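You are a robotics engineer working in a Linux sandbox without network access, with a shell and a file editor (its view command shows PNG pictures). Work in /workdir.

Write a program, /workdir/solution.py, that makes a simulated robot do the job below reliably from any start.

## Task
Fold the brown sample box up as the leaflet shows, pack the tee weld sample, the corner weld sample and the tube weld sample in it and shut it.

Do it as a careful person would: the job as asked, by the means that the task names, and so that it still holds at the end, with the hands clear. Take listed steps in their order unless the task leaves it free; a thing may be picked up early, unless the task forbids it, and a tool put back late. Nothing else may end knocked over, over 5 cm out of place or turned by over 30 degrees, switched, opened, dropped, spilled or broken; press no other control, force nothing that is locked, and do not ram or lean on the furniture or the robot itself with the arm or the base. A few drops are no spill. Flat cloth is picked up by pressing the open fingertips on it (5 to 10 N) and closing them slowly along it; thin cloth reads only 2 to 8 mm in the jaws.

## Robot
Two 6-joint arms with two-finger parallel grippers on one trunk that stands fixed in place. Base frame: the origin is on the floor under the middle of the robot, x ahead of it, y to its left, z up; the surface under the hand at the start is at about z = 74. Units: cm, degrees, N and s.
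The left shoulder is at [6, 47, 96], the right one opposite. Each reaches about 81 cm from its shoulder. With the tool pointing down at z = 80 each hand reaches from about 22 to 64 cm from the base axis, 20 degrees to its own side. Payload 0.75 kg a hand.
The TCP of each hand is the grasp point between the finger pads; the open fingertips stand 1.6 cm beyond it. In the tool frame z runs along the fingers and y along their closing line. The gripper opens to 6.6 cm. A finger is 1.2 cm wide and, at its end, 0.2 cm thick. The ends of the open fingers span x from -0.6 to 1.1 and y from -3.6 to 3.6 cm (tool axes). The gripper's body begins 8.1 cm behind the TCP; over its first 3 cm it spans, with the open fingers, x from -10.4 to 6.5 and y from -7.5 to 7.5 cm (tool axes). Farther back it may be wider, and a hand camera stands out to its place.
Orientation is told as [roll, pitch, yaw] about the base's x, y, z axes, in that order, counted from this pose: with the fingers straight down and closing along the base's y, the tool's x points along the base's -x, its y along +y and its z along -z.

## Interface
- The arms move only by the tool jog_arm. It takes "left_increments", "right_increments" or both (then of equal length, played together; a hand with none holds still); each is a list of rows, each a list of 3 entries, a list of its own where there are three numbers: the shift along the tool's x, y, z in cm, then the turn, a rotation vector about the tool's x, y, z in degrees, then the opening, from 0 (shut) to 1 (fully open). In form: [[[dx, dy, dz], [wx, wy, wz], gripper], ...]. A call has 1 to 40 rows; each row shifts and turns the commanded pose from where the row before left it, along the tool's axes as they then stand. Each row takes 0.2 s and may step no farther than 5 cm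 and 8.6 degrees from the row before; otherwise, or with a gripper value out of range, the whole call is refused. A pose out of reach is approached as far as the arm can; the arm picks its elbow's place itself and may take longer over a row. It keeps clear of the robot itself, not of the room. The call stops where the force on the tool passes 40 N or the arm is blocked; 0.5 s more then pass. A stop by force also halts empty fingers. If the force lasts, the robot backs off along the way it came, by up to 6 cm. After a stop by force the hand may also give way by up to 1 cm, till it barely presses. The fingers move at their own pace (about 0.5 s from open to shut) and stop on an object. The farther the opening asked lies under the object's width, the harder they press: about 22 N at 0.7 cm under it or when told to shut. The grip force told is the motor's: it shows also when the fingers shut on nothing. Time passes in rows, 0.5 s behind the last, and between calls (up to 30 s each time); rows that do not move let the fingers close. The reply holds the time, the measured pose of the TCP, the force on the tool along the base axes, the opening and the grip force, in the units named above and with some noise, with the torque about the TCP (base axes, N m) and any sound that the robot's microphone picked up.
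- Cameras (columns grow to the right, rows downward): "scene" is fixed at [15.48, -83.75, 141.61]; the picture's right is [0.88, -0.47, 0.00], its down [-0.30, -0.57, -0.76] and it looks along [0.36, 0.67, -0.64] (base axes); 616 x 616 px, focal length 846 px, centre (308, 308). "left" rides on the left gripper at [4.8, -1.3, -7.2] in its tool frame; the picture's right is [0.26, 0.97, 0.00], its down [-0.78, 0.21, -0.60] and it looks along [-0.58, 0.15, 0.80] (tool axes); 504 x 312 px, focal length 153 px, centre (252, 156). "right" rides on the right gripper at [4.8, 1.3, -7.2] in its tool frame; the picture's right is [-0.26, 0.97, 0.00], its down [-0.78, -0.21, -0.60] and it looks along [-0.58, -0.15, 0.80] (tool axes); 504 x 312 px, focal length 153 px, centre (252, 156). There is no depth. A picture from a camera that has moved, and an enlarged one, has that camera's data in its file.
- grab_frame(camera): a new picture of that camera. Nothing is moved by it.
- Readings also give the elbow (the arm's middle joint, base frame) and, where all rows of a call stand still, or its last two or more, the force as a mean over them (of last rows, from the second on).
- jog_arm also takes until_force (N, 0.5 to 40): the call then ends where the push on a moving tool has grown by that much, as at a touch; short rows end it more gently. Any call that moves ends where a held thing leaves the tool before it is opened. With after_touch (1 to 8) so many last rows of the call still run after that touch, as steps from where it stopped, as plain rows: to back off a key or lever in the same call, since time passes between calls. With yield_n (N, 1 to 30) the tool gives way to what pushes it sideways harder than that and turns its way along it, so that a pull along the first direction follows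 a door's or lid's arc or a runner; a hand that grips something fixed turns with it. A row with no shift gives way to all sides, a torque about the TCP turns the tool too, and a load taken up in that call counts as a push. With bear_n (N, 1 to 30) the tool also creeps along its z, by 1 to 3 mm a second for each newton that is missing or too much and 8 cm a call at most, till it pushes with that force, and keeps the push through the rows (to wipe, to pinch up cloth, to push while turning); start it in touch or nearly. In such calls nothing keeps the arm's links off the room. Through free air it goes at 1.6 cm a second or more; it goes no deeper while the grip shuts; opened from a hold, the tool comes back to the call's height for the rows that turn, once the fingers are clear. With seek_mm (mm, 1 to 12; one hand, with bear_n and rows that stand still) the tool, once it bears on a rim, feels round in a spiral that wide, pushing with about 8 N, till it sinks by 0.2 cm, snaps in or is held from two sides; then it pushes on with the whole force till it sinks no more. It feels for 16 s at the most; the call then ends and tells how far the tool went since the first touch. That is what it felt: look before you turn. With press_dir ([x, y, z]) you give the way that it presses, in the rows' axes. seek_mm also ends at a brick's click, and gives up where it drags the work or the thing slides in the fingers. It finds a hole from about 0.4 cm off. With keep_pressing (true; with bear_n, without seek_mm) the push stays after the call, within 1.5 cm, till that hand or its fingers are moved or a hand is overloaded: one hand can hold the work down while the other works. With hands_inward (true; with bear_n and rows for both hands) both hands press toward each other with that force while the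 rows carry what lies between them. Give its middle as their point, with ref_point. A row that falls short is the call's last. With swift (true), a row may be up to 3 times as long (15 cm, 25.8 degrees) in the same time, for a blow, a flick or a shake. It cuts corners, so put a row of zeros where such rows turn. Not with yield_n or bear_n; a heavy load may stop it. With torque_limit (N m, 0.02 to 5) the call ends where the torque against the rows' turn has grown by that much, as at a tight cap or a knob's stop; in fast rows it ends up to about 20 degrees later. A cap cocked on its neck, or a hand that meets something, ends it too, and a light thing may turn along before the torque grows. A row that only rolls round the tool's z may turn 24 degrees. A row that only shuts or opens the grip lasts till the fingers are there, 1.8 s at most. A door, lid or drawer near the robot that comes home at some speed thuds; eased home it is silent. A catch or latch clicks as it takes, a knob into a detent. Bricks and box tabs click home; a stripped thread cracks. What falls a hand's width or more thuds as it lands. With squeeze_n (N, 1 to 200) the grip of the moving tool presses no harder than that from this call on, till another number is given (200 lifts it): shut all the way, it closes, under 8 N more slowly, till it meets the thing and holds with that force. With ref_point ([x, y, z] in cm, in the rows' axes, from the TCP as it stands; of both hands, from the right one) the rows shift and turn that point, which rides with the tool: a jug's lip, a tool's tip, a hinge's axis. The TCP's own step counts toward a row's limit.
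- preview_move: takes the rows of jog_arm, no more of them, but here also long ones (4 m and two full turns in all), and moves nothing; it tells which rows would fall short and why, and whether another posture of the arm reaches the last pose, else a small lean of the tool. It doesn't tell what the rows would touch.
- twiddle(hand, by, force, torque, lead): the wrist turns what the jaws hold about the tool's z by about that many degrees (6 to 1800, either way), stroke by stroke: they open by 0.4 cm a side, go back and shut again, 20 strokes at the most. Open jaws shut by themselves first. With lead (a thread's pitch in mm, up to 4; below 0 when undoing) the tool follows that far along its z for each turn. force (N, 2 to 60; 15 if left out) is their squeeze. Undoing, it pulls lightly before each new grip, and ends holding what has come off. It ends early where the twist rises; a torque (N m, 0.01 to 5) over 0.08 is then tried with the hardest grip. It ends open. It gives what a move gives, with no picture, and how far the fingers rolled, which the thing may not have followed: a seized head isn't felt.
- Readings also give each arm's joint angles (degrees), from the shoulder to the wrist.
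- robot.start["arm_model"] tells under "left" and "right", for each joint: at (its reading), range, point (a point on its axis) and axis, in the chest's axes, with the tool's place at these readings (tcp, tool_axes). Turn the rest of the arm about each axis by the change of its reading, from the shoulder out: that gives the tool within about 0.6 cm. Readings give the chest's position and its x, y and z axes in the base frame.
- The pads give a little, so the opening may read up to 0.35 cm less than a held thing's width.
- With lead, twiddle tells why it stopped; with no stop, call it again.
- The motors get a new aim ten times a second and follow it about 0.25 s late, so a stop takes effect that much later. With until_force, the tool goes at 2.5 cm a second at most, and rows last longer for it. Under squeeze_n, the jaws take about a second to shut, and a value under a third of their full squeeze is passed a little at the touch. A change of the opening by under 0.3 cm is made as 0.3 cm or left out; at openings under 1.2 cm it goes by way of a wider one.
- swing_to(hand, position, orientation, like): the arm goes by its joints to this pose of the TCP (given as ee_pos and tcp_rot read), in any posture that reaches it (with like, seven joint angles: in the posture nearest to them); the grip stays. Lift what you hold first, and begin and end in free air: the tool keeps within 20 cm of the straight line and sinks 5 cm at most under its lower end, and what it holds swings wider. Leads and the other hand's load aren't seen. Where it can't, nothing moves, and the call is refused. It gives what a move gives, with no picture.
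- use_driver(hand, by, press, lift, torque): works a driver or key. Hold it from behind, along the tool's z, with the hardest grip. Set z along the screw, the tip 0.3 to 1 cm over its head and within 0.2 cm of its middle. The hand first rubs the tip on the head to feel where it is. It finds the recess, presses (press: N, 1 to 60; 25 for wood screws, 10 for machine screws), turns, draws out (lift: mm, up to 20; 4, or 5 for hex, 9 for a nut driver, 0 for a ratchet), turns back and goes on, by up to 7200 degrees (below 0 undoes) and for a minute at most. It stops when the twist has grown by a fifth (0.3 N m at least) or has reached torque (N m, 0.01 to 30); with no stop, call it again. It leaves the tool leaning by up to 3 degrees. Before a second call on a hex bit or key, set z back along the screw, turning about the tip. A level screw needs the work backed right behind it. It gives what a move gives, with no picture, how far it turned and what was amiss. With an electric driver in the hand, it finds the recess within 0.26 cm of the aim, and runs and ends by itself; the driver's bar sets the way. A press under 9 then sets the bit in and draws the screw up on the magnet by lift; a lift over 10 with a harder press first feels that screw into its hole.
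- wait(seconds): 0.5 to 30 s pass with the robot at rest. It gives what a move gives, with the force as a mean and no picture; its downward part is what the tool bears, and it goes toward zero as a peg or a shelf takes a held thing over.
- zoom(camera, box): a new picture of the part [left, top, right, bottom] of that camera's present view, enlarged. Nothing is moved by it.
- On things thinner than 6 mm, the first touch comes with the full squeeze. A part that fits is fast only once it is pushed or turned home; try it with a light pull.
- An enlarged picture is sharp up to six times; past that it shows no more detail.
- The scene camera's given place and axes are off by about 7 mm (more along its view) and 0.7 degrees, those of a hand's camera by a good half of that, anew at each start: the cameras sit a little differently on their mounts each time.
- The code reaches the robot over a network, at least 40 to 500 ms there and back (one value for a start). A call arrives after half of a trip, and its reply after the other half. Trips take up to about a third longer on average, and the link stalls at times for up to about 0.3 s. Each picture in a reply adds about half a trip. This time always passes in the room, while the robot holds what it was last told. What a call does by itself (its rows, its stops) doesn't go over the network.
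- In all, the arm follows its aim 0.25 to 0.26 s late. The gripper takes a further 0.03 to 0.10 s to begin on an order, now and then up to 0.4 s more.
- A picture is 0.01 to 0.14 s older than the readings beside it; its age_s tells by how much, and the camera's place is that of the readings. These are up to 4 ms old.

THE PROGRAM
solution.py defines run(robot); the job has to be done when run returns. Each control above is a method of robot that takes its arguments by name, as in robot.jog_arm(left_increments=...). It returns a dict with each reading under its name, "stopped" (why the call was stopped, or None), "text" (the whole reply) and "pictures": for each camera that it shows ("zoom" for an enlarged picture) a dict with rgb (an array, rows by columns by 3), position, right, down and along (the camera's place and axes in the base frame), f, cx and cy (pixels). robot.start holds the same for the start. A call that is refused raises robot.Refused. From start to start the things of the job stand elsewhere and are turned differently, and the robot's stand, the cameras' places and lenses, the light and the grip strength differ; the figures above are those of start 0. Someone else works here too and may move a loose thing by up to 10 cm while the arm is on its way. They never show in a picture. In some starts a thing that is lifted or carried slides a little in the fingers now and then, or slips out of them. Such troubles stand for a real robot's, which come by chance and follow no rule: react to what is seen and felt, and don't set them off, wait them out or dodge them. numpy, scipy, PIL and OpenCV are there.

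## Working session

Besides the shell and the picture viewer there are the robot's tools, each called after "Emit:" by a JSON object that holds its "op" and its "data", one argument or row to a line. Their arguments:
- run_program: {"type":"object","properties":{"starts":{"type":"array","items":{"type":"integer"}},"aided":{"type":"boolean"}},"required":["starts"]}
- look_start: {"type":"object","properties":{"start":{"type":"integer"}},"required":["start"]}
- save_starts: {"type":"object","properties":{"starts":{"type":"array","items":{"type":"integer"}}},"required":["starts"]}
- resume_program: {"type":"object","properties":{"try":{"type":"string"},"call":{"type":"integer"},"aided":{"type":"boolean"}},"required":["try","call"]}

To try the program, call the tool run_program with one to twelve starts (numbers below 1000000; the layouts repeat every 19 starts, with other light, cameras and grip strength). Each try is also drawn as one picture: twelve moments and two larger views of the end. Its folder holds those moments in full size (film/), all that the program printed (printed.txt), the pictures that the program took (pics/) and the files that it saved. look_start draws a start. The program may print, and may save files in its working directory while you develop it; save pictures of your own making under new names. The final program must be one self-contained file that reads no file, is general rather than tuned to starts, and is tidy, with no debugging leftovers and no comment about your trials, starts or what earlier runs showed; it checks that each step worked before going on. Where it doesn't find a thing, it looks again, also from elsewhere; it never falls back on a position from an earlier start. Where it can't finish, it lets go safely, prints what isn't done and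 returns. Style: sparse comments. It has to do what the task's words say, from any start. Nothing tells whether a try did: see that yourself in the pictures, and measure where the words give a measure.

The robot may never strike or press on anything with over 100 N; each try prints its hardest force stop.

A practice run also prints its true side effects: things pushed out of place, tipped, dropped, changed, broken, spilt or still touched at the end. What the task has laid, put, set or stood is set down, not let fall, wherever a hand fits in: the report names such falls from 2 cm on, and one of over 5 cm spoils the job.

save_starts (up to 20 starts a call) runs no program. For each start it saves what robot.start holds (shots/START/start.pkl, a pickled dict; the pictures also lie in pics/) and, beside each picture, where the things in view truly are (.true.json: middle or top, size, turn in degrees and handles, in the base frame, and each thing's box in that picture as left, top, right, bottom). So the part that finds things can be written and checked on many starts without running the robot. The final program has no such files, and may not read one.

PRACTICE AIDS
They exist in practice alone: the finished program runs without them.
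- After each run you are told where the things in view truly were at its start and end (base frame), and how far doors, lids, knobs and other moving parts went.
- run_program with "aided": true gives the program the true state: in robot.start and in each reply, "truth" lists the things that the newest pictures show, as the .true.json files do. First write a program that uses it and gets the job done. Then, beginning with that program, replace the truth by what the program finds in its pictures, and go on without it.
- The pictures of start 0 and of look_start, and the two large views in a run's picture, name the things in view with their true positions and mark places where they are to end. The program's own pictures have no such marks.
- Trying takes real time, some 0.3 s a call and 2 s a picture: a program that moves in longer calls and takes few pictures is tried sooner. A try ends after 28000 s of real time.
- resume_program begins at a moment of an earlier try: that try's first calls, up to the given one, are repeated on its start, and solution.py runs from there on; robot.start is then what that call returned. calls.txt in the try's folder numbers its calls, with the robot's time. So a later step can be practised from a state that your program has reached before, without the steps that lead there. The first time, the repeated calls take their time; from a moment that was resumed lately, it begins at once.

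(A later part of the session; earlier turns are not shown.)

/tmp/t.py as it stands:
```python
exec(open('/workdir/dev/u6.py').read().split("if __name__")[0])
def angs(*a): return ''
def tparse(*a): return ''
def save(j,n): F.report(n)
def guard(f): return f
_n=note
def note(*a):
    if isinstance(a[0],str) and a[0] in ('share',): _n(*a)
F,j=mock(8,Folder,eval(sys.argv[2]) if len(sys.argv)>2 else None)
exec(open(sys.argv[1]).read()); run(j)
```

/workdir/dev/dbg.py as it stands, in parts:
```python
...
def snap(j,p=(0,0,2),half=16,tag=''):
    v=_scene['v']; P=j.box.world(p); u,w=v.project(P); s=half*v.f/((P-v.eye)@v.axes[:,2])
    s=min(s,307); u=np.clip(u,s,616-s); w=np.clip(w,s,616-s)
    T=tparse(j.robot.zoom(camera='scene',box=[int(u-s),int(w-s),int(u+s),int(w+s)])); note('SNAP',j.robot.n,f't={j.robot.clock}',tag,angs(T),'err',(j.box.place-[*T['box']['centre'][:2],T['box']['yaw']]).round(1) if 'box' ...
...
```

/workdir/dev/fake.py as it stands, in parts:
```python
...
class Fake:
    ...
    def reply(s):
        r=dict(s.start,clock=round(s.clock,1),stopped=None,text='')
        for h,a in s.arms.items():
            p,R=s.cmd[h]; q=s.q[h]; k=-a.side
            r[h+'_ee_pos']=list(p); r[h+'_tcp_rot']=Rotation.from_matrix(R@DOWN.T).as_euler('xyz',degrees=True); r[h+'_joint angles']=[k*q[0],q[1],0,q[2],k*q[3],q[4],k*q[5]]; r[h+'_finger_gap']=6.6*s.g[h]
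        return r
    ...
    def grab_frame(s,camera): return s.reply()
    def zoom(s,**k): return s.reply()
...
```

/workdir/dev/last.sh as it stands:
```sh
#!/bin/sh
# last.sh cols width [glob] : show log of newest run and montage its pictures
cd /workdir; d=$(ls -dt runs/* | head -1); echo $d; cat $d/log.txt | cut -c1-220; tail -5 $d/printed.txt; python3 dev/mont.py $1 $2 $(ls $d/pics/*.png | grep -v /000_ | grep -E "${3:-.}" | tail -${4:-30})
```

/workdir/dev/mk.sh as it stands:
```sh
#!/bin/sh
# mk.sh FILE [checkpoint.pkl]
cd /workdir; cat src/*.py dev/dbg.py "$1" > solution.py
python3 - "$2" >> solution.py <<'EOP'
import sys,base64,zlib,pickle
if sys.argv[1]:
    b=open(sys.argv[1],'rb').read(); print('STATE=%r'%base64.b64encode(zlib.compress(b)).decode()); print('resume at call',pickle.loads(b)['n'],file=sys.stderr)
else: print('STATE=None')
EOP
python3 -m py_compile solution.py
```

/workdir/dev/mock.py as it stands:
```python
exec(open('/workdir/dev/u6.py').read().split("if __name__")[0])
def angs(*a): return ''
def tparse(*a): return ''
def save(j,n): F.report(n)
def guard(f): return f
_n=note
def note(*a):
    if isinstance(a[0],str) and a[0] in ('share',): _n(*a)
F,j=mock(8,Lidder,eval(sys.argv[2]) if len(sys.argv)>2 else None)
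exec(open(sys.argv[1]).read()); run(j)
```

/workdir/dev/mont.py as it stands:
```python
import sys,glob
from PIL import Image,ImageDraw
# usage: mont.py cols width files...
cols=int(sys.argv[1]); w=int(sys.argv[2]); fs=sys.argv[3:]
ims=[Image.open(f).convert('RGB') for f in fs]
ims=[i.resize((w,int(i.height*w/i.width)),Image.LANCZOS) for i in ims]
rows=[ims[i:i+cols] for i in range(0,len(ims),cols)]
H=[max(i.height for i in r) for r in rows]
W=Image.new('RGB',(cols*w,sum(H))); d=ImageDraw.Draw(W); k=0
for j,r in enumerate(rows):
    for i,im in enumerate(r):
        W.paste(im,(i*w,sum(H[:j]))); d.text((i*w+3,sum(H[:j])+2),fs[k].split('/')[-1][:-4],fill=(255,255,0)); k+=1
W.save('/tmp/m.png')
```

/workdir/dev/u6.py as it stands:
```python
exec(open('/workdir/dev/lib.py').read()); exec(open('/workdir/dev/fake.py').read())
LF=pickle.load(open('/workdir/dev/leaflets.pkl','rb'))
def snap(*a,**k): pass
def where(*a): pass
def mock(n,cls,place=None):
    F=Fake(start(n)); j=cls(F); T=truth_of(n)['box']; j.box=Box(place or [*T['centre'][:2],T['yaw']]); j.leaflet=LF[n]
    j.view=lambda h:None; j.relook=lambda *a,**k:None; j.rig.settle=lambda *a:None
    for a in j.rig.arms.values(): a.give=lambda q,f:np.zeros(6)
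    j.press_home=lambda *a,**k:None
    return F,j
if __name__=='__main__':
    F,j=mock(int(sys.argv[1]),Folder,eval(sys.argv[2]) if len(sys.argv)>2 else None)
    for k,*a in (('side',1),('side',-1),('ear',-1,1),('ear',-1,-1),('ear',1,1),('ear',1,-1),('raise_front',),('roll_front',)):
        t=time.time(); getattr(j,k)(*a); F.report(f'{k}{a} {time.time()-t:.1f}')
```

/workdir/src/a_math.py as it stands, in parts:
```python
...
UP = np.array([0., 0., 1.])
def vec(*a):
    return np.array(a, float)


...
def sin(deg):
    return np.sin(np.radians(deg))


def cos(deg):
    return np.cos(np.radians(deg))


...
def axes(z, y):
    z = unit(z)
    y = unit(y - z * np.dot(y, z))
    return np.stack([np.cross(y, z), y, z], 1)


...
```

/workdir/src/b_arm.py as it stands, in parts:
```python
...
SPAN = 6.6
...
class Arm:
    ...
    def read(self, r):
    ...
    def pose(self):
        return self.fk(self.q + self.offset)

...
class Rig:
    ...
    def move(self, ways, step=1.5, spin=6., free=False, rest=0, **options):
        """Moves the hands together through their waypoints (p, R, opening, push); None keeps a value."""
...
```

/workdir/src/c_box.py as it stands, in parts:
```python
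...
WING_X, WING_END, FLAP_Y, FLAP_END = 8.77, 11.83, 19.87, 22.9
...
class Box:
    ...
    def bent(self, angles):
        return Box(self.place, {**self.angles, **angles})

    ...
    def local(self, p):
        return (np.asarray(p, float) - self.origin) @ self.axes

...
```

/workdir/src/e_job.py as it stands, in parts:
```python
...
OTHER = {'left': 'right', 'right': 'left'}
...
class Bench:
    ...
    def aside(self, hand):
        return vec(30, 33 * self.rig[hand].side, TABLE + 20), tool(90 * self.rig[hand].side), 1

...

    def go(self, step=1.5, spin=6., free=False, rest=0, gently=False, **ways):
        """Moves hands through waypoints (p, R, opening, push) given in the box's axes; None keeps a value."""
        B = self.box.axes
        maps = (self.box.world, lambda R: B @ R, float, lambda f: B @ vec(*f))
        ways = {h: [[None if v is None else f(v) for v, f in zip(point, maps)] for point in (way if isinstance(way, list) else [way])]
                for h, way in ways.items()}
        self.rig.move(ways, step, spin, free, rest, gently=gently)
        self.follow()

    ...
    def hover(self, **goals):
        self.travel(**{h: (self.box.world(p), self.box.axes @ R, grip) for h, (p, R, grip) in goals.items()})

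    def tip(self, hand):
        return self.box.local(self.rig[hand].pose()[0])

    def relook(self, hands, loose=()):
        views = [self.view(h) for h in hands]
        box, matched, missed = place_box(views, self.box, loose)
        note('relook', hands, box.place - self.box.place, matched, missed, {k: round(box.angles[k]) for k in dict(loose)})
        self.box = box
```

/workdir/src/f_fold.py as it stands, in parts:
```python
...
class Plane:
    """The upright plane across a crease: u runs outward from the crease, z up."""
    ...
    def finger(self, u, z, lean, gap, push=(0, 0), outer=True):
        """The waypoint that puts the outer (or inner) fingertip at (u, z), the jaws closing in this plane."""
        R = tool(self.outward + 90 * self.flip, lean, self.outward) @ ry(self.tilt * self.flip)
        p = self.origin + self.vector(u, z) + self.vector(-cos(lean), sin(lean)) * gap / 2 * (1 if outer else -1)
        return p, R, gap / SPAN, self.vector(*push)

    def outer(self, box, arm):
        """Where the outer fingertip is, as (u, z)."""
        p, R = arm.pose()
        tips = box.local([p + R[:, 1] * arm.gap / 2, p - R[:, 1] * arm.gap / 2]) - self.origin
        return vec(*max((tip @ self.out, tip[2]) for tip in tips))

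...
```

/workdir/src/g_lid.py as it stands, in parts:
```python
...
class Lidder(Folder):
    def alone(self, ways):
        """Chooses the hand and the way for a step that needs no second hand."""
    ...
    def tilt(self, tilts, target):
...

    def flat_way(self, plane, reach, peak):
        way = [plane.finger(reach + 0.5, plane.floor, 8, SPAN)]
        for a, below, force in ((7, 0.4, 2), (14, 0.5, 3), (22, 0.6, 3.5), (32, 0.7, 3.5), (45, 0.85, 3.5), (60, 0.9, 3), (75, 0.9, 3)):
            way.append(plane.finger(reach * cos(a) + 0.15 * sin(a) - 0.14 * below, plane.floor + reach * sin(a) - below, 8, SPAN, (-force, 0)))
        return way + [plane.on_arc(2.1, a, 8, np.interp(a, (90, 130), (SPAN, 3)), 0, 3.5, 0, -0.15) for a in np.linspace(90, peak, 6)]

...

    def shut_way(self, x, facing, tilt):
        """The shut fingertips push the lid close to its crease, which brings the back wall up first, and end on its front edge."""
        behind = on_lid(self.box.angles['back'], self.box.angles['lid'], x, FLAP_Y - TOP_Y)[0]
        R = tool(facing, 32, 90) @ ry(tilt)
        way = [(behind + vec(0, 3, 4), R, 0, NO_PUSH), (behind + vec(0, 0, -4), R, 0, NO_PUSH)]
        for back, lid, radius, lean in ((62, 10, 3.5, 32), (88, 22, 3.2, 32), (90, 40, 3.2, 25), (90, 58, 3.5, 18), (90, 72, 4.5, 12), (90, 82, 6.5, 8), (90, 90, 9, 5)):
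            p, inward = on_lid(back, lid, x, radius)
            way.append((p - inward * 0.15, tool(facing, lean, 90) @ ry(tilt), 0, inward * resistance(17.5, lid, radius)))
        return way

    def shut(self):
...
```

```bash
cd /workdir && dev/last.sh 4 380 zoom 12
```

```text
runs/065_start8
share left 9 1.38
relook ['left'] [-0.09 -0.04 -0.69] 145 29 {}
SNAP 239 t=395.4 peak ls=89 lfe=90 lbe=89 rbe=92 fw=89 wt=80 iw=99 bw=85 lid=9 box=[40.6, 2.9]-32 TILT 95 err [-4.6 -5.1 -1.6]
   l [-8.46  7.36  2.97] want [-9.15  7.28  2.79] F [-5.05 -0.36  3.1 ] g 0.19
relook ('left', 'right') [ 0.51 -0.57  0.18] 414 3 {'base': 44}
SNAP 245 t=405.3 rest ls=89 rs=92 lbe=89 rbe=92 fw=89 wt=80 iw=99 bw=44 box=[34.6, -10.5]-30 TILT 44 err [-1.1 -2.1  0.2]
CHECKPOINT reared call 245 t 405.3
share right 3 margin 3 hold [-7.5  15.7   0.52] [-0.22  0.38  0.9 ] [ 0.29  0.9  -0.31]
relook ('left', 'right') [0.08 0.29 0.05] 207 35 {'base': 44}
table 0.24 0.5 edge [3.14 0.29]
off [2.98 1.41]
lifted [-3.98  1.87] 1.71 ls=89 rs=92 lbe=89 rbe=92 wt=80 iw=99 bw=34 rw=10 box=[33.9, -10.8]-30 TILT 34
SNAP 259 t=426.1 low ls=89 rs=92 lfe=90 lbe=89 rbe=92 wt=80 bw=34 rw=10 box=[33.9, -10.8]-30 TILT 34 err [-0.7 -1.1  0.2]
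   l [-7.32 15.8   0.38] want [-6.97 15.6   0.52] F [ 1.28  0.39 21.  ] g 0.0 r [ 9.06 15.69  0.86] want [ 9.05 15.7   0.74] F [ 0.03 -1.25  4.3 ] g 6.59
SNAP 262 t=434.2 peak ls=89 rs=92 lbe=89 rbe=92 wt=80 iw=99 bw=34 rw=64 box=[33.9, -10.8]-30 TILT 34 err [-0.7 -1.1  0.2]
   l [-7.32 15.8   0.37] want [-6.98 15.59  0.52] F [ 1.33 -0.51 20.8 ] g 0.0 r [ 3.11 15.74  0.58] want [ 5.18 15.7   0.63] F [ 0.83  7.62 13.6 ] g 3.0
relook ('left', 'right') [ 0.04 -0.18 -0.11] 144 42 {('wing', 1): 88, 'base': 41}
SNAP 266 t=437.6 rest ls=89 rs=92 lbe=89 rbe=92 wt=80 iw=99 bw=34 rw=64 box=[33.9, -10.8]-30 TILT 34 err [-0.7 -1.3  0.1]
CHECKPOINT w1 call 266 t 437.6
share left 0 margin 1.34 hold [ 5.   15.7   0.62] [ 0.32 -0.56  0.77] [-0.34 -0.82 -0.45]
relook ('left', 'right') [-0.24  0.07 -0.12] 102 35 {'base': 41}
table 0.04 0.5 edge [2.86 0.04]
off [2.83 0.14]
lifted [2.66 0.97] 1.71 ls=89 rs=92 lbe=89 rbe=92 fw=89 wt=80 bw=35 lw=19 rw=64 box=[34.2, -11.1]-32 TILT 35
SNAP 281 t=460.3 low ls=89 rs=92 lbe=89 rbe=92 wt=80 iw=99 bw=35 lw=3 rw=64 box=[34.2, -11.1]-32 TILT 35 err [-0.9 -1.7  2. ]
   l [-8.91 15.79  0.66] want [-9.05 15.7   0.57] F [-10.26   5.16   3.9 ] g 6.59 r [ 5.25 15.75  0.41] want [ 4.3  16.19  0.62] F [ 0.81  5.2  22.2 ] g 0.0
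SNAP 284 t=468.4 peak ls=89 rs=92 lbe=89 rbe=92 wt=80 iw=99 bw=36 lw=9 rw=64 fl=1 box=[35.1, -12.1]-31 TILT 36 err [-1.  -1.5  1. ]
   l [-5.62 16.72  0.44] want [-5.22 15.72  0.46] F [-23.31   9.17  24.4 ] g 3.21 r [ 5.25 15.75  0.38] want [ 3.29 16.47  0.62] F [ 4.3   4.56 22.6 ] g 0.0
relook ('left', 'right') [-0.    0.05 -0.81] 80 74 {('wing', -1): 93, 'base': 41}
SNAP 288 t=471.8 rest ls=89 rs=92 lbe=89 rbe=92 wt=80 iw=99 bw=36 lw=9 rw=64 fl=1 box=[35.1, -12.1]-31 TILT 36 err [-1.  -1.4  0.2]
CHECKPOINT w2 call 288 t 471.8
share left 9 margin 0.81 hold [ 0.   10.8   0.62] [ 0.56 -0.32  0.77] [ 0.12 -0.88 -0.45]
share left 0 margin 0.44 hold [-4.   10.8   0.62] [ 0.32 -0.56  0.77] [-0.34 -0.82 -0.45]
share left 4 margin 0.66 hold [ 4.   10.8   0.43] [ 0.56 -0.32  0.77] [-0.5  -0.87 -0.  ]
relook ('left', 'right') [-0.04 -0.07 -0.6 ] 108 77 {'base': 34}
table 0.25 0.5 edge [3.49 0.28]
off [3.54 0.52]
lifted [3.48 1.62] 1.71 ls=89 rs=91 lbe=89 rbe=92 wt=80 iw=99 bw=36 lid=5 lw=9 rw=64 fl=6 box=[34.8, -12.6]-31 TILT 37
SNAP 303 t=496.9 low ls=89 rs=91 lbe=89 rbe=92 wt=80 iw=99 bw=37 lw=9 rw=64 box=[34.9, -12.6]-31 TILT 37 err [-1.1 -1.9 -0.4]
   l [ 0.03 20.22  0.76] want [ 0.01 20.16  0.74] F [-11.18   3.72   2.9 ] g 6.59 r [-0.13 11.06  0.37] want [-0.27 11.71  0.62] F [-1.98  2.66 29.9 ] g 0.0
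stopped: stopped in row 20 (left hand): the force on the tool passed its limit at 40 N (the readings are from after the stop); the commanded pose is now the measured one
TROUBLE a hand was stopped
SNAP 305 t=502.1  ls=89 rs=91 lbe=89 rbe=92 wt=80 iw=99 bw=37 lw=9 rw=64 box=[34.6, -12.8]-33 TILT 37 err [-0.8 -1.7  1.6]
   l [ 0.69 21.65  0.35] want [ 0.69 21.65  0.35] F [-3.51  1.14  1.1 ] g 3.0 r [-0.07 10.7   0.48] want [-0.07 10.7   0.48] F [-0.59 -3.64  4.1 ] g 0.0
```

View /tmp/m.png

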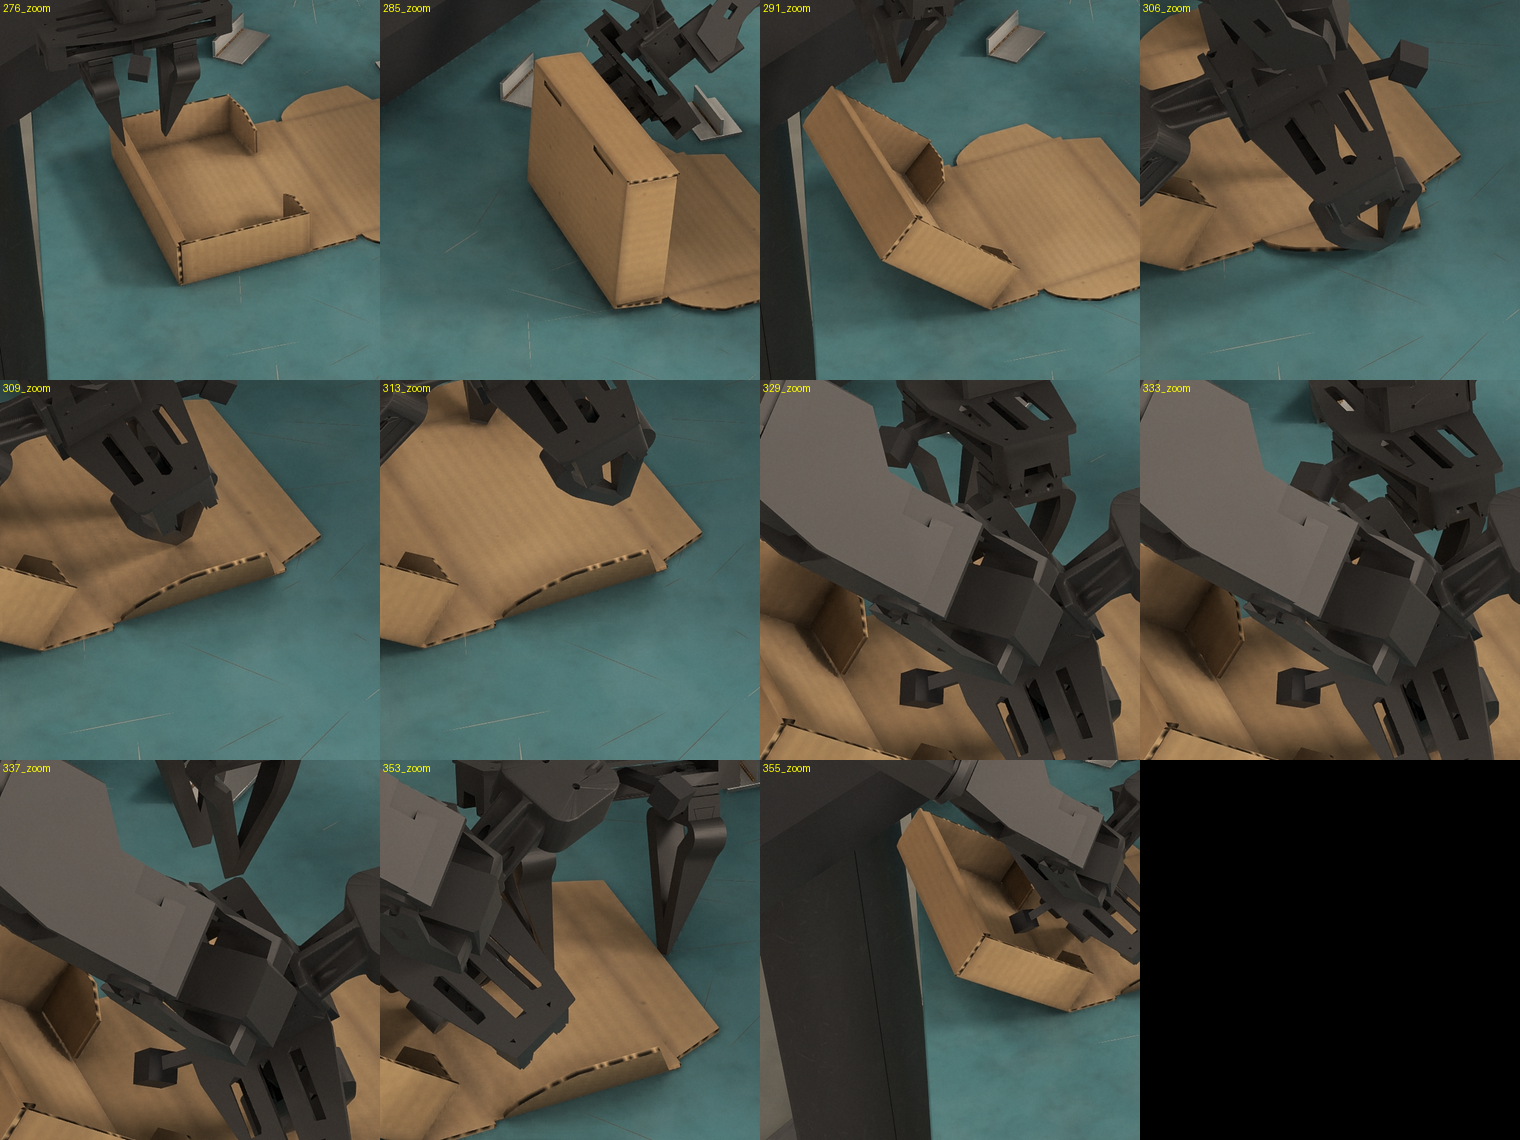

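```bash
cd /workdir && python3 - <<'EOF'
import re
s=open('src/e_job.py').read()
s=s.replace("def go(self, step=1.5, spin=6., free=False, rest=0, gently=False, **ways):","def go(self, step=1.5, spin=6., free=False, rest=0, gently=False, squeeze=None, **ways):")
s=s.replace("self.rig.move(ways, step, spin, free, rest, gently=gently)","self.rig.move(ways, step, spin, free, rest, gently=gently, **({'squeeze_n': squeeze} if squeeze else {}))")
open('src/e_job.py','w').write(s)
s=open('src/g_lid.py').read()
a=s.index("    def flat_way("); b=s.index("    def shut_way(")
new='''    def rock(self, plane, lean, gap, press, bite=0.):
        """The inner fingertip stands on the lid, and the hand leans over it by this much."""
        p, R, grip, push = plane.finger(-3.1, 0.2 + plane.floor + 0.2 * sin(max(lean, 0)), -lean, gap, (0, -press), outer=False)
        return p, R, max(grip - bite / SPAN, 0), push

    def crease_way(self, plane, press):
        way = []
        for a, lean in ((20, -2.5), (32, 3), (45, 9), (70, 20), (90, 27), (105, 30), (120, 30), (140, 30), (160, 28), (168, 20)):
            gap = (3.1 + 3.05 * cos(a)) * cos(lean) + 3.05 * sin(a) * sin(lean) if a <= 90 + lean else 3.1 * sin(a) / sin(a - lean)
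            way.append(self.rock(plane, lean, gap, press, 0.7 if a < 160 else 0.3))
        return way

    def lid_edge(self, name, press=16, squeeze=11):
        origin, outward = ((0, FLAP_Y), 90) if name == 'flap' else ((name[1] * WING_X, 15.7), 90 - 90 * name[1])
        planes = [Plane(origin, outward, flip, tilt) for flip in (1, -1) for tilt in (0, 10, -10, 20, -20, 30, -30)]
        hand, i = self.alone([(self.crease_way(p, press)[::3], abs(p.tilt) / 25) for p in planes])
        plane, arm = planes[i], self.rig[hand]
        start = self.rock(plane, -2.5, SPAN, 0)
        self.hover(**{hand: (start[0] + UP * 5, *start[1:3])}, **{OTHER[hand]: self.local_aside(OTHER[hand])})
        self.relook([hand], {'base': 5})
        state = lambda tag: note('   ', tag, 'outer', plane.outer(self.box, arm), 'mid', self.tip(hand), 'gap', arm.gap, self.rig.reply[hand + '_grip_force'],
                                 'lean', np.degrees(np.arcsin(arm.pose()[1][2, 1])), angs(tparse(self.robot.grab_frame(camera=hand))))
        self.go(**{hand: (start[0] + UP,)}, free=True)
        self.go(**{hand: [start, self.rock(plane, -2.5, SPAN, press)]}, step=0.5)
        state('down')
        self.go(**{hand: self.rock(plane, -2.5, 6.15, press, 0.75)}, rest=3, squeeze=squeeze)
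        state('bite')
        self.go(**{hand: [self.rock(plane, lean, 6.15 * cos(lean), press, 0.75) for lean in (3, 10, 18, 25)]}, step=0.5, spin=3)
        state('lifted')
        self.go(**{hand: [self.rock(plane, lean, SPAN, press) for lean in (20, 10, -2.5)]}, step=0.5, spin=4)
        state('back')
        way = self.crease_way(plane, press)
        self.go(**{hand: way[:5]}, step=0.4, spin=3)
        state('up')
        self.go(**{hand: way[5:]}, step=0.3, spin=3, rest=5, squeeze=22)
        state('flat')
        snap(self, (*plane.origin[:2], 2), 10, 'peak')
        self.go(**{hand: [self.rock(plane, 30, 3, press), self.rock(plane, 30, 5.5, 0), (self.rock(plane, 30, 5.5, 0)[0] + UP * 6,)]}, squeeze=200)
        self.box = self.box.bent({name: 95})
        self.relook([hand], {name: 12, 'base': 5})
        snap(self, (*plane.origin[:2], 2), 10, 'rest')

    def local_aside(self, hand):
        p, R, grip = self.aside(hand)
        return self.box.local(p), self.box.axes.T @ R, grip

'''
s=s[:a]+new+s[b:]
open('src/g_lid.py','w').write(s)
EOF
cat > dev/f3.py <<'EOF'
@guard
def run(j):
    j.lid_edge(('wing',1)); save(j,'w1')
    j.lid_edge(('wing',-1)); save(j,'w2')
    j.lid_edge('flap',22,15); save(j,'flap')
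    j.tilt([0], vec(34,0,-33)); save(j,'down')
    j.shut()
EOF
cat > /tmp/pre.py <<'EOF'
j.box=j.box.bent({k: 90 for k in ('front', 'top', 'inner', ('side', 1), ('side', -1), ('front ear', 1), ('front ear', -1),('back ear',1),('back ear',-1))}).bent({'base':42})
EOF
cat /tmp/pre.py dev/f3.py > /tmp/t.py; sed -i "s/r\[h+'_finger_gap'\]=6.6\*s.g\[h\]/r[h+'_finger_gap']=6.6*s.g[h]; r[h+'_grip_force']=0/" dev/fake.py; python3 dev/mock.py /tmp/t.py "(33.5,-12.5,-30)"
```

```text
share right 10 2.2
w1             t=23 apart/easeL/easeR/lowL/lowR [20.3 36.7 12.9 27.8  5.1]
share right 4 2.2
w2             t=45 apart/easeL/easeR/lowL/lowR [12.6 52.3 13.7 27.7  5.6]
share left 11 1.898542972432321
flap           t=69 apart/easeL/easeR/lowL/lowR [18.  10.4 28.4  5.3 15.8]
share right 15 0.8881063057646346
down           t=88 apart/easeL/easeR/lowL/lowR [ 8.7 26.9  8.5 16.   7.2]
share left 5 margin 1.9259035993157552 hold [ 0.  -6.4  1. ] [-0.22 -0.6   0.77] [-0.63 -0.51 -0.58]
```

```bash
cd /workdir && dev/mk.sh dev/f3.py runs/065_start8/ck_reared.pkl
```

```text
resume at call 245
```

Emit:
{"op": "resume_program", "data": {
  "try": "065_start8",
  "call": 245,
  "aided": true
}}

```text
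start 8: the program ran to its end; ended at 479 s after 56 calls; force stops 1, the hardest at 40 N; side effects: lab box lid is still touched; picture: runs/066_start8/film.png
truly, at the start (base frame, cm): brown sample box middle [36.2, -3.8, 74.1], turned -35.0 degrees; tee weld sample middle [39.6, 24.8, 75.0], turned -35.0 degrees; brown sample box inside top [36.3, -3.6, 74.3], turned -35.0 degrees; corner weld sample middle [23.7, 20.0, 75.0], turned 99.0 degrees; tube weld sample middle [62.7, -18.0, 75.0], turned 59.0 degrees; brown sample box right front ear middle [40.7, -16.5, 74.1], turned to -0.0 degrees (shut 90.0, open 0.0); brown sample box right side middle [45.2, -10.2, 74.1], turned to 0.0 degrees (shut 90.0, open 0.0); brown sample box wall top middle [30.4, -11.8, 74.1], turned to -0.0 degrees (shut 90.0, open 0.0); brown sample box front wall middle [31.7, -10.0, 74.1], turned to -0.0 degrees (shut 90.0, open 0.0); brown sample box inner wall middle [29.1, -13.7, 74.1], turned to -0.0 degrees (shut 90.0, open 0.0); brown sample box right back ear middle [49.6, -4.0, 74.1], turned to 0.0 degrees (shut 90.0, open 0.0); brown sample box left lid wing middle [36.6, 14.3, 74.1], turned to 0.0 degrees (shut 90.0, open 0.0); brown sample box left back ear middle [31.5, 8.8, 74.1], turned to 0.0 degrees (shut 90.0, open 0.0); brown sample box back wall middle [40.6, 2.5, 74.1], turned to -0.0 degrees (shut 90.0, open 0.0); brown sample box left front ear middle [22.6, -3.7, 74.1], turned to -0.0 degrees (shut 90.0, open 0.0); brown sample box left side middle [27.1, 2.7, 74.1], turned to 0.0 degrees (shut 90.0, open 0.0)
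truly, at the end (base frame, cm): brown sample box middle [34.6, -10.8, 77.8], turned -30.0 degrees; tee weld sample middle [39.6, 24.8, 75.0], turned -35.0 degrees; corner weld sample middle [23.7, 20.0, 75.0], turned 99.0 degrees; tube weld sample middle [62.7, -18.0, 75.0], turned 59.0 degrees; brown sample box lid flap middle [44.5, 6.6, 74.2], turned to 0.7 degrees (shut 90.0, open 0.0); brown sample box lid middle [41.2, 0.8, 74.1], turned to -0.0 degrees (shut 90.0, open 0.0); brown sample box left lid wing middle [32.5, 6.0, 74.2], turned to 1.0 degrees (shut 90.0, open 0.0); brown sample box back wall middle [37.7, -5.4, 74.1], turned to 40.6 degrees (shut 90.0, open 0.0); brown sample box right lid wing middle [50.1, -4.0, 74.2], turned to 1.2 degrees (shut 90.0, open 0.0); brown sample box left back ear middle [31.2, -2.7, 75.8], turned to 89.0 degrees (shut 90.0, open 0.0); brown sample box right back ear middle [43.1, -9.7, 75.8], turned to 90.8 degrees (shut 90.0, open 0.0); brown sample box left side middle [27.2, -5.2, 79.3], turned to 89.0 degrees (shut 90.0, open 0.0); brown sample box right side middle [43.1, -14.2, 79.3], turned to 91.5 degrees (shut 90.0, open 0.0); brown sample box wall top middle [33.8, -12.1, 84.3], turned to 79.7 degrees (shut 90.0, open 0.0); brown sample box inner wall middle [33.4, -12.9, 82.7], turned to 99.1 degrees (shut 90.0, open 0.0); brown sample box front wall middle [33.1, -13.5, 83.0], turned to 89.3 degrees (shut 90.0, open 0.0)
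truly, parts that move: brown sample box right front ear turns from 90 (shut) to 0 (open) degrees: -0 at the start, -0 to -0 on the way, -0 at the end; brown sample box right side turns from 90 (shut) to 0 (open) degrees: 0 at the start, 0 to 91.5 on the way, 91.5 at the end; brown sample box wall top turns from 90 (shut) to 0 (open) degrees: -0 at the start, -0 to 79.7 on the way, 79.7 at the end; brown sample box front wall turns from 90 (shut) to 0 (open) degrees: -0 at the start, -0 to 89.3 on the way, 89.3 at the end; brown sample box inner wall turns from 90 (shut) to 0 (open) degrees: -0 at the start, -0 to 99.1 on the way, 99.1 at the end; brown sample box right back ear turns from 90 (shut) to 0 (open) degrees: 0 at the start, 0 to 92.2 on the way, 90.8 at the end; brown sample box left lid wing turns from 90 (shut) to 0 (open) degrees: 0 at the start, 0 to 1.1 on the way, 1 at the end; brown sample box left back ear turns from 90 (shut) to 0 (open) degrees: 0 at the start, 0 to 89.1 on the way, 89 at the end
```

```bash
cd /workdir && dev/last.sh 4 380 zoom 20
```

```text
runs/066_start8
share right 10 2.2
relook ['right'] [ 0.05  0.28 -0.15] 78 7 {'base': 44}
    down outer [3.5  0.08] mid [ 8.98 15.57  0.19] gap 6.59 0.0 lean 1.81 rs=92 lbe=89 rbe=92 fw=89 wt=80 iw=99 bw=43 box=[34.5, -10.6]-30 TILT 43
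    bite outer [3.   0.21] mid [ 8.9  15.27  0.27] gap 5.75 7.0 lean 1.3 rs=92 lbe=89 rbe=92 fw=89 wt=80 iw=99 bw=43 rw=3 box=[34.3, -10.7]-30 TILT 43
    lifted outer [1.94 2.09] mid [ 8.43 14.79  1.22] gap 4.89 0.1 lean -20.76 rs=92 lbe=89 rbe=92 fw=89 wt=80 iw=99 bw=43 box=[34.0, -10.7]-31 TILT 43
    back outer [3.8  0.12] mid [ 9.27 15.01  0.21] gap 6.59 0.1 lean 1.5 rs=92 lbe=89 rbe=92 fw=89 wt=80 iw=99 bw=43 rw=1 box=[33.9, -10.7]-30 TILT 43
    up outer [0.51 1.69] mid [ 7.65 14.81  1.02] gap 3.54 0.0 lean -22.53 rs=92 lbe=89 rbe=92 fw=89 wt=80 iw=99 bw=42 rw=1 box=[33.9, -10.8]-30 TILT 43
    flat outer [-1.73  0.66] mid [ 6.59 14.79  0.52] gap 0.95 0.0 lean -17.05 rs=92 lbe=89 rbe=92 fw=89 wt=80 iw=99 bw=42 lw=1 rw=1 box=[34.0, -10.9]-30 TILT 42
SNAP 261 t=427.5 peak rs=92 lbe=89 rbe=92 fw=89 wt=80 iw=99 bw=42 lw=1 rw=1 box=[34.0, -10.9]-30 TILT 42 err [-0.4 -1.4  0. ]
relook ['right'] [-0.28 -1.07  0.93] 17 33 {('wing', 1): 76, 'base': 44}
SNAP 264 t=430.9 rest rs=92 lbe=89 rbe=91 fw=89 wt=80 iw=99 bw=42 lw=1 rw=1 box=[33.9, -10.5]-30 TILT 42 err [-0.6 -2.9  1. ]
CHECKPOINT w1 call 264 t 430.9
share right 4 2.2
relook ['right'] [-0.36  1.12 -1.55] 66 27 {'base': 44}
    down outer [3.26 0.1 ] mid [-8.74 15.55  0.22] gap 6.59 0.0 lean -2.06 ls=89 lbe=89 rbe=91 fw=89 wt=80 iw=99 bw=42 lw=1 rw=1 box=[33.9, -10.6]-30 TILT 42
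    bite outer [3.08 0.11] mid [-8.87 15.27  0.22] gap 5.97 7.0 lean -2.21 ls=89 lbe=89 rbe=91 fw=89 wt=80 iw=99 bw=41 lw=1 rw=1 box=[33.9, -10.8]-29 TILT 41
    lifted outer [1.93 2.  ] mid [-8.46 15.02  1.18] gap 4.78 0.1 lean 20.01 ls=89 lbe=89 rbe=91 fw=89 wt=80 iw=99 bw=41 rw=1 box=[34.0, -10.9]-29 TILT 41
    back outer [3.75 0.07] mid [-9.23 15.2   0.19] gap 6.59 0.1 lean -2.11 ls=89 lbe=89 rbe=91 fw=89 wt=80 iw=99 bw=41 lw=1 rw=1 box=[34.2, -11.1]-29 TILT 41
    up outer [0.62 1.67] mid [-7.75 14.98  1.02] gap 3.54 0.1 lean 21.64 ls=89 lbe=89 rbe=91 fw=89 wt=80 iw=99 bw=41 lw=1 rw=1 box=[34.0, -11.1]-29 TILT 41
    flat outer [-1.8   0.57] mid [-6.61 15.04  0.46] gap 0.76 0.1 lean 16.41 ls=89 lbe=89 rbe=91 fw=89 wt=80 iw=99 bw=41 lw=1 rw=1 box=[33.8, -11.1]-29 TILT 41
SNAP 280 t=451.6 peak ls=89 lbe=89 rbe=91 fw=89 wt=80 iw=99 bw=41 lw=1 rw=1 box=[33.8, -11.1]-29 TILT 41 err [-0.9 -1.1 -1.6]
relook ['right'] [-0.42 -0.16 -1.83] 15 20 {('wing', -1): 94, 'base': 44}
SNAP 283 t=455.1 rest ls=89 lbe=89 rbe=91 fw=89 wt=80 iw=99 bw=41 lw=1 rw=1 fl=1 box=[34.4, -11.0]-30 TILT 41 err [-1.9 -1.4 -2.4]
CHECKPOINT w2 call 283 t 455.1
share left 11 2.13
relook ['left'] [ 0.81 -0.36  2.4 ] 86 21 {'base': 37}
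    down outer [3.7  0.24] mid [ 0.09 20.29  0.38] gap 6.56 0.0 lean 2.43 ls=89 rs=92 lbe=89 rbe=91 fw=89 wt=80 bw=41 lw=1 rw=1 fl=1 box=[34.4, -11.1]-30 TILT 41
    bite outer [3.62 0.21] mid [ 0.07 20.7   0.34] gap 5.59 5.2 lean 2.65 ls=89 rs=92 lbe=89 rbe=91 wt=80 iw=99 bw=40 lw=1 rw=1 fl=1 box=[34.7, -10.7]-30 TILT 41
    lifted outer [2.48 1.88] mid [-0.07 20.13  1.2 ] gap 4.67 0.0 lean -16.83 ls=89 rs=92 lbe=89 rbe=91 wt=80 iw=99 bw=40 lw=1 rw=1 box=[34.7, -10.7]-30 TILT 41
    back outer [4.57 0.22] mid [-0.19 21.15  0.35] gap 6.59 0.1 lean 2.31 ls=89 rs=92 lbe=89 rbe=91 fw=89 wt=80 bw=40 lw=1 rw=1 box=[34.5, -10.7]-30 TILT 40
    up outer [1.44 1.64] mid [-0.21 19.7   1.08] gap 3.43 0.1 lean -18.89 ls=89 rs=92 lbe=89 rbe=91 wt=80 iw=99 bw=40 lw=1 rw=1 box=[34.6, -10.5]-30 TILT 40
    flat outer [-1.03  0.71] mid [-0.11 18.49  0.62] gap 0.73 0.1 lean -13.97 ls=89 rs=92 lbe=89 rbe=91 wt=80 iw=99 bw=40 lw=1 rw=1 box=[34.6, -10.4]-30 TILT 40
SNAP 299 t=477.4 peak ls=89 rs=92 lbe=89 rbe=91 fw=89 wt=80 bw=40 lw=1 rw=1 box=[34.6, -10.4]-30 TILT 40 err [-1.3 -2.4 -0. ]
stopped: stopped in row 3 (left hand): the force on the tool passed its limit at 40 N (the readings are from after the stop); the commanded pose is now the measured one
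TROUBLE a hand was stopped
SNAP 301 t=479.0  ls=89 rs=92 lbe=89 rbe=91 wt=80 iw=99 bw=41 lw=1 rw=1 fl=1 box=[34.6, -10.8]-30 TILT 41 err [-1.3 -2.  -0. ]
   l [-0.03 19.31  1.04] want [-0.03 19.31  1.04] F [ 9.07 -6.31  1.9 ] g 3.27 r [  6.91 -19.32  20.09] want [  6.91 -19.32  20.09] F [ 0.51 -0.28 -1.2 ] g 6.56
```

```bash
cd /workdir && cat > dev/f4.py <<'EOF'
def trial(self, name, variants):
    origin, outward = ((0, FLAP_Y), 90) if name == 'flap' else ((name[1] * WING_X, 15.7), 90 - 90 * name[1])
    planes = [Plane(origin, outward, flip, tilt) for flip in (1, -1) for tilt in (0, 10, -10, 20, -20, 30, -30)]
    hand, i = self.alone([(self.crease_way(p, 16)[::3], abs(p.tilt) / 10) for p in planes])
    plane, arm = planes[i], self.rig[hand]
    note(name,'tilt',plane.tilt)
    def state(tag):
        T=tparse(self.robot.zoom(camera='scene',box=[0,0,616,616]))
        note('   ', tag, 'outer', plane.outer(self.box, arm), 'mid', self.tip(hand), 'gap', arm.gap, self.rig.reply[hand + '_grip_force'],
                                 'lean', np.degrees(np.arcsin(arm.pose()[1][2, 1])), ' '.join(w for w in angs(T).split() if w[:3] in ('lw=','rw=','fl=','lid')), T['box']['centre'][:2])
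        return T.get({'flap':'lid flap',('wing',1):'right lid wing',('wing',-1):'left lid wing'}[name],{'now':0})['now']
    for press,squeeze,lean0 in variants:
        note('variant',press,squeeze,lean0)
        start = self.rock(plane, lean0, SPAN, 0)
        self.hover(**{hand: (start[0] + UP * 5, *start[1:3])}, **{OTHER[hand]: self.local_aside(OTHER[hand])})
        self.relook([hand], {'base': 5})
        self.go(**{hand: (start[0] + UP,)}, free=True)
        self.go(**{hand: [start, self.rock(plane, lean0, SPAN, press)]}, step=0.5)
        state('down')
        self.go(**{hand: [self.rock(plane, lean0, 6.1, press, 1.6)]*4+[self.rock(plane, lean, 5.9 * cos(lean), press, 1.6) for lean in (1, 4, 8, 12)]}, step=0.5, spin=4, squeeze=squeeze)
        a=state('half')
        self.go(**{hand: [self.rock(plane, lean, 5.6 * cos(lean), press, 1.6) for lean in (18, 25)]}, step=0.5, spin=4)
        a=state('lifted')
        self.go(**{hand: [self.rock(plane, lean, SPAN, press) for lean in (20, 10, -2.5)]}, step=0.5, spin=4)
        a=state('back')
        if a>5:
            way = self.crease_way(plane, press)
            self.go(**{hand: way[:5]}, step=0.4, spin=3, squeeze=15)
            state('up')
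            self.go(**{hand: way[5:]}, step=0.3, spin=3, rest=5, squeeze=22)
            state('flat')
            snap(self, (*plane.origin[:2], 2), 10, 'peak')
            self.go(**{hand: [self.rock(plane, 22, 2, 4), self.rock(plane, 25, 5.5, 0), (self.rock(plane, 25, 5.5, 0)[0] + UP * 6,)]}, squeeze=200)
            self.box = self.box.bent({name: state('rest')})
            break
        self.go(**{hand:[self.rock(plane,-2.5,SPAN,0),(start[0]+UP*3,)]})
@guard
def run(j):
    V=[(16,10,-2.5),(16,6,-4),(10,10,-1)]
    trial(j,('wing',1),V); trial(j,('wing',-1),V); trial(j,'flap',V); save(j,'flap')
EOF
dev/mk.sh dev/f4.py runs/065_start8/ck_reared.pkl
```

```text
resume at call 245
```

Emit:
{"op": "resume_program", "data": {
  "try": "065_start8",
  "call": 245,
  "aided": true
}}

```text
start 8: the program ran to its end; ended at 539 s after 108 calls; force stops 0; side effects: none; picture: runs/067_start8/film.png
truly, at the start (base frame, cm): brown sample box middle [36.2, -3.8, 74.1], turned -35.0 degrees; tee weld sample middle [39.6, 24.8, 75.0], turned -35.0 degrees; brown sample box inside top [36.3, -3.6, 74.3], turned -35.0 degrees; corner weld sample middle [23.7, 20.0, 75.0], turned 99.0 degrees; tube weld sample middle [62.7, -18.0, 75.0], turned 59.0 degrees; brown sample box right front ear middle [40.7, -16.5, 74.1], turned to -0.0 degrees (shut 90.0, open 0.0); brown sample box right side middle [45.2, -10.2, 74.1], turned to 0.0 degrees (shut 90.0, open 0.0); brown sample box wall top middle [30.4, -11.8, 74.1], turned to -0.0 degrees (shut 90.0, open 0.0); brown sample box front wall middle [31.7, -10.0, 74.1], turned to -0.0 degrees (shut 90.0, open 0.0); brown sample box inner wall middle [29.1, -13.7, 74.1], turned to -0.0 degrees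 (shut 90.0, open 0.0); brown sample box right back ear middle [49.6, -4.0, 74.1], turned to 0.0 degrees (shut 90.0, open 0.0); brown sample box left lid wing middle [36.6, 14.3, 74.1], turned to 0.0 degrees (shut 90.0, open 0.0); brown sample box left back ear middle [31.5, 8.8, 74.1], turned to 0.0 degrees (shut 90.0, open 0.0); brown sample box back wall middle [40.6, 2.5, 74.1], turned to -0.0 degrees (shut 90.0, open 0.0); brown sample box left front ear middle [22.6, -3.7, 74.1], turned to -0.0 degrees (shut 90.0, open 0.0); brown sample box left side middle [27.1, 2.7, 74.1], turned to 0.0 degrees (shut 90.0, open 0.0)
truly, at the end (base frame, cm): brown sample box middle [34.5, -12.6, 77.8], turned -30.0 degrees; tee weld sample middle [39.6, 24.8, 75.0], turned -35.0 degrees; brown sample box inside top [34.6, -12.4, 77.8], turned -30.0 degrees; corner weld sample middle [23.7, 20.0, 75.0], turned 99.0 degrees; tube weld sample middle [62.7, -18.0, 75.0], turned 59.0 degrees; brown sample box lid flap middle [44.5, 4.7, 74.2], turned to 0.9 degrees (shut 90.0, open 0.0); brown sample box lid middle [41.2, -1.0, 74.2], turned to -0.0 degrees (shut 90.0, open 0.0); brown sample box left lid wing middle [32.5, 4.2, 74.2], turned to 1.4 degrees (shut 90.0, open 0.0); brown sample box right lid wing middle [50.0, -5.9, 74.2], turned to 1.3 degrees (shut 90.0, open 0.0); brown sample box back wall middle [37.6, -7.2, 74.2], turned to 40.5 degrees (shut 90.0, open 0.0); brown sample box left back ear middle [31.1, -4.5, 75.8], turned to 88.8 degrees (shut 90.0, open 0.0); brown sample box right back ear middle [43.1, -11.5, 75.8], turned to 90.3 degrees (shut 90.0, open 0.0); brown sample box left side middle [27.2, -7.0, 79.3], turned to 88.9 degrees (shut 90.0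, open 0.0); brown sample box right side middle [43.0, -16.1, 79.3], turned to 91.4 degrees (shut 90.0, open 0.0); brown sample box front wall middle [33.0, -15.3, 83.0], turned to 89.3 degrees (shut 90.0, open 0.0); brown sample box wall top middle [33.7, -13.9, 84.3], turned to 79.7 degrees (shut 90.0, open 0.0)
truly, parts that move: brown sample box right front ear turns from 90 (shut) to 0 (open) degrees: -0 at the start, -0 to -0 on the way, -0 at the end; brown sample box right side turns from 90 (shut) to 0 (open) degrees: 0 at the start, 0 to 91.5 on the way, 91.4 at the end; brown sample box wall top turns from 90 (shut) to 0 (open) degrees: -0 at the start, -0 to 79.7 on the way, 79.7 at the end; brown sample box front wall turns from 90 (shut) to 0 (open) degrees: -0 at the start, -0 to 89.3 on the way, 89.3 at the end; brown sample box inner wall turns from 90 (shut) to 0 (open) degrees: -0 at the start, -0 to 99.1 on the way, 99.1 at the end; brown sample box right back ear turns from 90 (shut) to 0 (open) degrees: 0 at the start, 0 to 91.6 on the way, 90.3 at the end; brown sample box left lid wing turns from 90 (shut) to 0 (open) degrees: 0 at the start, 0 to 1.5 on the way, 1.4 at the end; brown sample box left back ear turns from 90 (shut) to 0 (open) degrees: 0 at the start, 0 to 89.1 on the way, 88.8 at the end
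```

```bash
cd /workdir && cat $(ls -dt runs/* | head -1)/log.txt | cut -c1-170
```

```text
share right 10 1.0
('wing', 1) tilt 20
variant 16 10 -2.5
relook ['right'] [ 0.05  0.28 -0.16] 77 7 {'base': 44}
    down outer [3.51 0.08] mid [ 8.99 15.56  0.19] gap 6.59 0.0 lean 1.81  [34.6, -10.6]
    half outer [1.64 1.11] mid [ 8.24 14.9   0.72] gap 4.4 0.0 lean -10.06  [34.2, -10.9]
    lifted outer [0.43 1.46] mid [ 7.67 14.83  0.89] gap 3.29 0.0 lean -20.5  [34.2, -10.9]
    back outer [3.83 0.13] mid [ 9.32 15.01  0.21] gap 6.56 0.1 lean 1.41 rw=1 [34.2, -10.9]
variant 16 6 -4
relook ['right'] [-0.31 -0.3  -0.29] 81 4 {'base': 44}
    down outer [3.57 0.04] mid [ 9.06 15.52  0.17] gap 6.56 0.0 lean 2.25 rw=1 [34.2, -10.8]
    half outer [1.47 1.09] mid [ 8.09 14.96  0.7 ] gap 4.37 0.0 lean -10.06 lw=1 [33.9, -11.1]
    lifted outer [0.25 1.51] mid [ 7.5  14.87  0.92] gap 3.27 0.1 lean -21.1 lw=1 [33.9, -11.1]
    back outer [3.54 0.11] mid [ 9.02 14.99  0.2 ] gap 6.59 0.1 lean 1.52 lw=1 rw=1 fl=1 [33.7, -11.0]
variant 10 10 -1
relook ['right'] [-0.44 -0.17 -0.61] 67 6 {'base': 44}
    down outer [3.64 0.22] mid [ 9.11 15.54  0.27] gap 6.59 0.0 lean 0.85 lw=1 rw=1 fl=1 [33.8, -11.0]
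    half outer [1.61 1.12] mid [ 8.35 15.14  0.74] gap 4.13 0.1 lean -10.73 lw=1 rw=1 fl=1 [33.6, -11.2]
    lifted outer [0.7  1.68] mid [ 7.9  15.03  1.03] gap 3.4 0.1 lean -22.46 lw=1 rw=1 fl=1 [33.5, -11.2]
    back outer [3.7  0.09] mid [ 9.18 15.16  0.19] gap 6.59 0.1 lean 1.78 lw=1 rw=1 fl=1 [33.2, -11.0]
share right 2 1.04
('wing', -1) tilt -10
variant 16 10 -2.5
relook ['right'] [-0.36  0.21 -0.01] 73 4 {'base': 44}
    down outer [ 3.22 -0.02] mid [-8.72 15.55  0.11] gap 6.56 0.1 lean -2.25 lw=1 rw=1 fl=1 [33.4, -10.9]
    half outer [1.92 1.03] mid [-8.17 15.32  0.65] gap 5.1 0.1 lean 8.64 rw=1 fl=1 [33.4, -11.0]
    lifted outer [0.34 1.48] mid [-7.4  15.26  0.9 ] gap 3.62 0.1 lean 18.97 rw=1 fl=1 [33.4, -11.0]
    back outer [2.93 0.01] mid [-8.41 15.52  0.13] gap 6.59 0.2 lean -2.23 lw=1 rw=1 fl=1 [33.8, -11.2]
variant 16 6 -4
relook ['right'] [ 0.38 -0.3   0.27] 87 2 {'base': 44}
    down outer [ 3.2  -0.03] mid [-8.7  15.64  0.15] gap 6.56 0.1 lean -3.24 lw=1 rw=1 fl=1 [33.8, -11.2]
    half outer [1.99 0.96] mid [-8.68 15.35  0.61] gap 4.24 0.0 lean 9.46 rw=1 fl=1 [33.8, -11.3]
    lifted outer [0.98 1.41] mid [-8.14 15.3   0.84] gap 3.43 0.1 lean 19.29 rw=1 fl=1 [33.8, -11.3]
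    back outer [3.39 0.  ] mid [-8.87 15.51  0.12] gap 6.59 0.2 lean -2.11 lw=1 rw=1 fl=1 [34.4, -11.7]
variant 10 10 -1
relook ['right'] [ 0.62 -0.5  -0.11] 71 3 {'base': 44}
    down outer [3.26 0.12] mid [-8.73 15.66  0.18] gap 6.59 0.0 lean -1.09 lw=1 rw=1 fl=1 [34.4, -11.7]
    half outer [1.84 1.08] mid [-8.43 15.31  0.69] gap 4.43 0.1 lean 10.18 rw=1 fl=1 [34.6, -12.1]
    lifted outer [0.57 1.55] mid [-7.79 15.38  0.94] gap 3.32 0.0 lean 21.61 rw=1 fl=1 [34.6, -12.1]
    back outer [3.36 0.02] mid [-8.86 15.46  0.13] gap 6.56 0.1 lean -2.08 lw=2 rw=1 fl=1 [35.0, -12.4]
share left 11 0.28
flap tilt -20
variant 16 10 -2.5
relook ['left'] [ 0.48 -0.69 -0.27] 117 0 {'base': 37}
    down outer [3.7  0.23] mid [ 0.03 20.28  0.37] gap 6.59 0.3 lean 2.4 lw=2 rw=1 fl=1 [35.0, -12.4]
    half outer [2.05 1.15] mid [ 0.01 19.77  0.83] gap 4.35 0.0 lean -8.53 lw=2 rw=1 [35.4, -11.9]
    lifted outer [1.14 1.73] mid [ 0.02 19.32  1.15] gap 3.59 0.2 lean -18.81 lw=2 rw=1 [35.4, -11.9]
    back outer [4.11 0.22] mid [-0.11 20.69  0.35] gap 6.59 0.0 lean 2.33 lw=2 rw=1 fl=1 [35.2, -12.1]
variant 16 6 -4
relook ['left'] [0.14 0.3  0.25] 123 1 {'base': 35}
    down outer [3.77 0.23] mid [ 0.01 20.37  0.44] gap 6.56 0.0 lean 3.71 lw=2 rw=1 fl=1 [35.2, -12.1]
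    half outer [2.79 1.15] mid [ 0.05 20.64  0.83] gap 4.1 0.1 lean -8.73 lw=2 rw=1 [35.2, -12.1]
    lifted outer [1.88 1.69] mid [ 0.12 20.17  1.13] gap 3.38 0.0 lean -19.59 lw=1 rw=1 [35.2, -12.1]
    back outer [4.6  0.25] mid [-0.1  21.18  0.38] gap 6.59 0.2 lean 2.25 lw=2 rw=1 fl=1 [34.8, -12.5]
variant 10 10 -1
relook ['left'] [-0.38 -0.5   0.03] 126 0 {'base': 36}
    down outer [3.64 0.26] mid [ 0.05 20.22  0.37] gap 6.59 0.6 lean 1.97 lw=1 rw=1 fl=1 [34.7, -12.6]
    half outer [1.53 1.27] mid [-0.02 19.26  0.91] gap 4.35 0.1 lean -9.75 lw=1 rw=1 [34.7, -12.4]
    lifted outer [0.44 1.78] mid [-0.08 18.75  1.18] gap 3.35 0.0 lean -20.94 lw=1 rw=1 [34.7, -12.3]
    back outer [3.51 0.22] mid [-0.22 20.1   0.37] gap 6.56 0.0 lean 2.57 lw=1 rw=1 fl=1 [34.5, -12.6]
CHECKPOINT flap call 353 t 539.0
```

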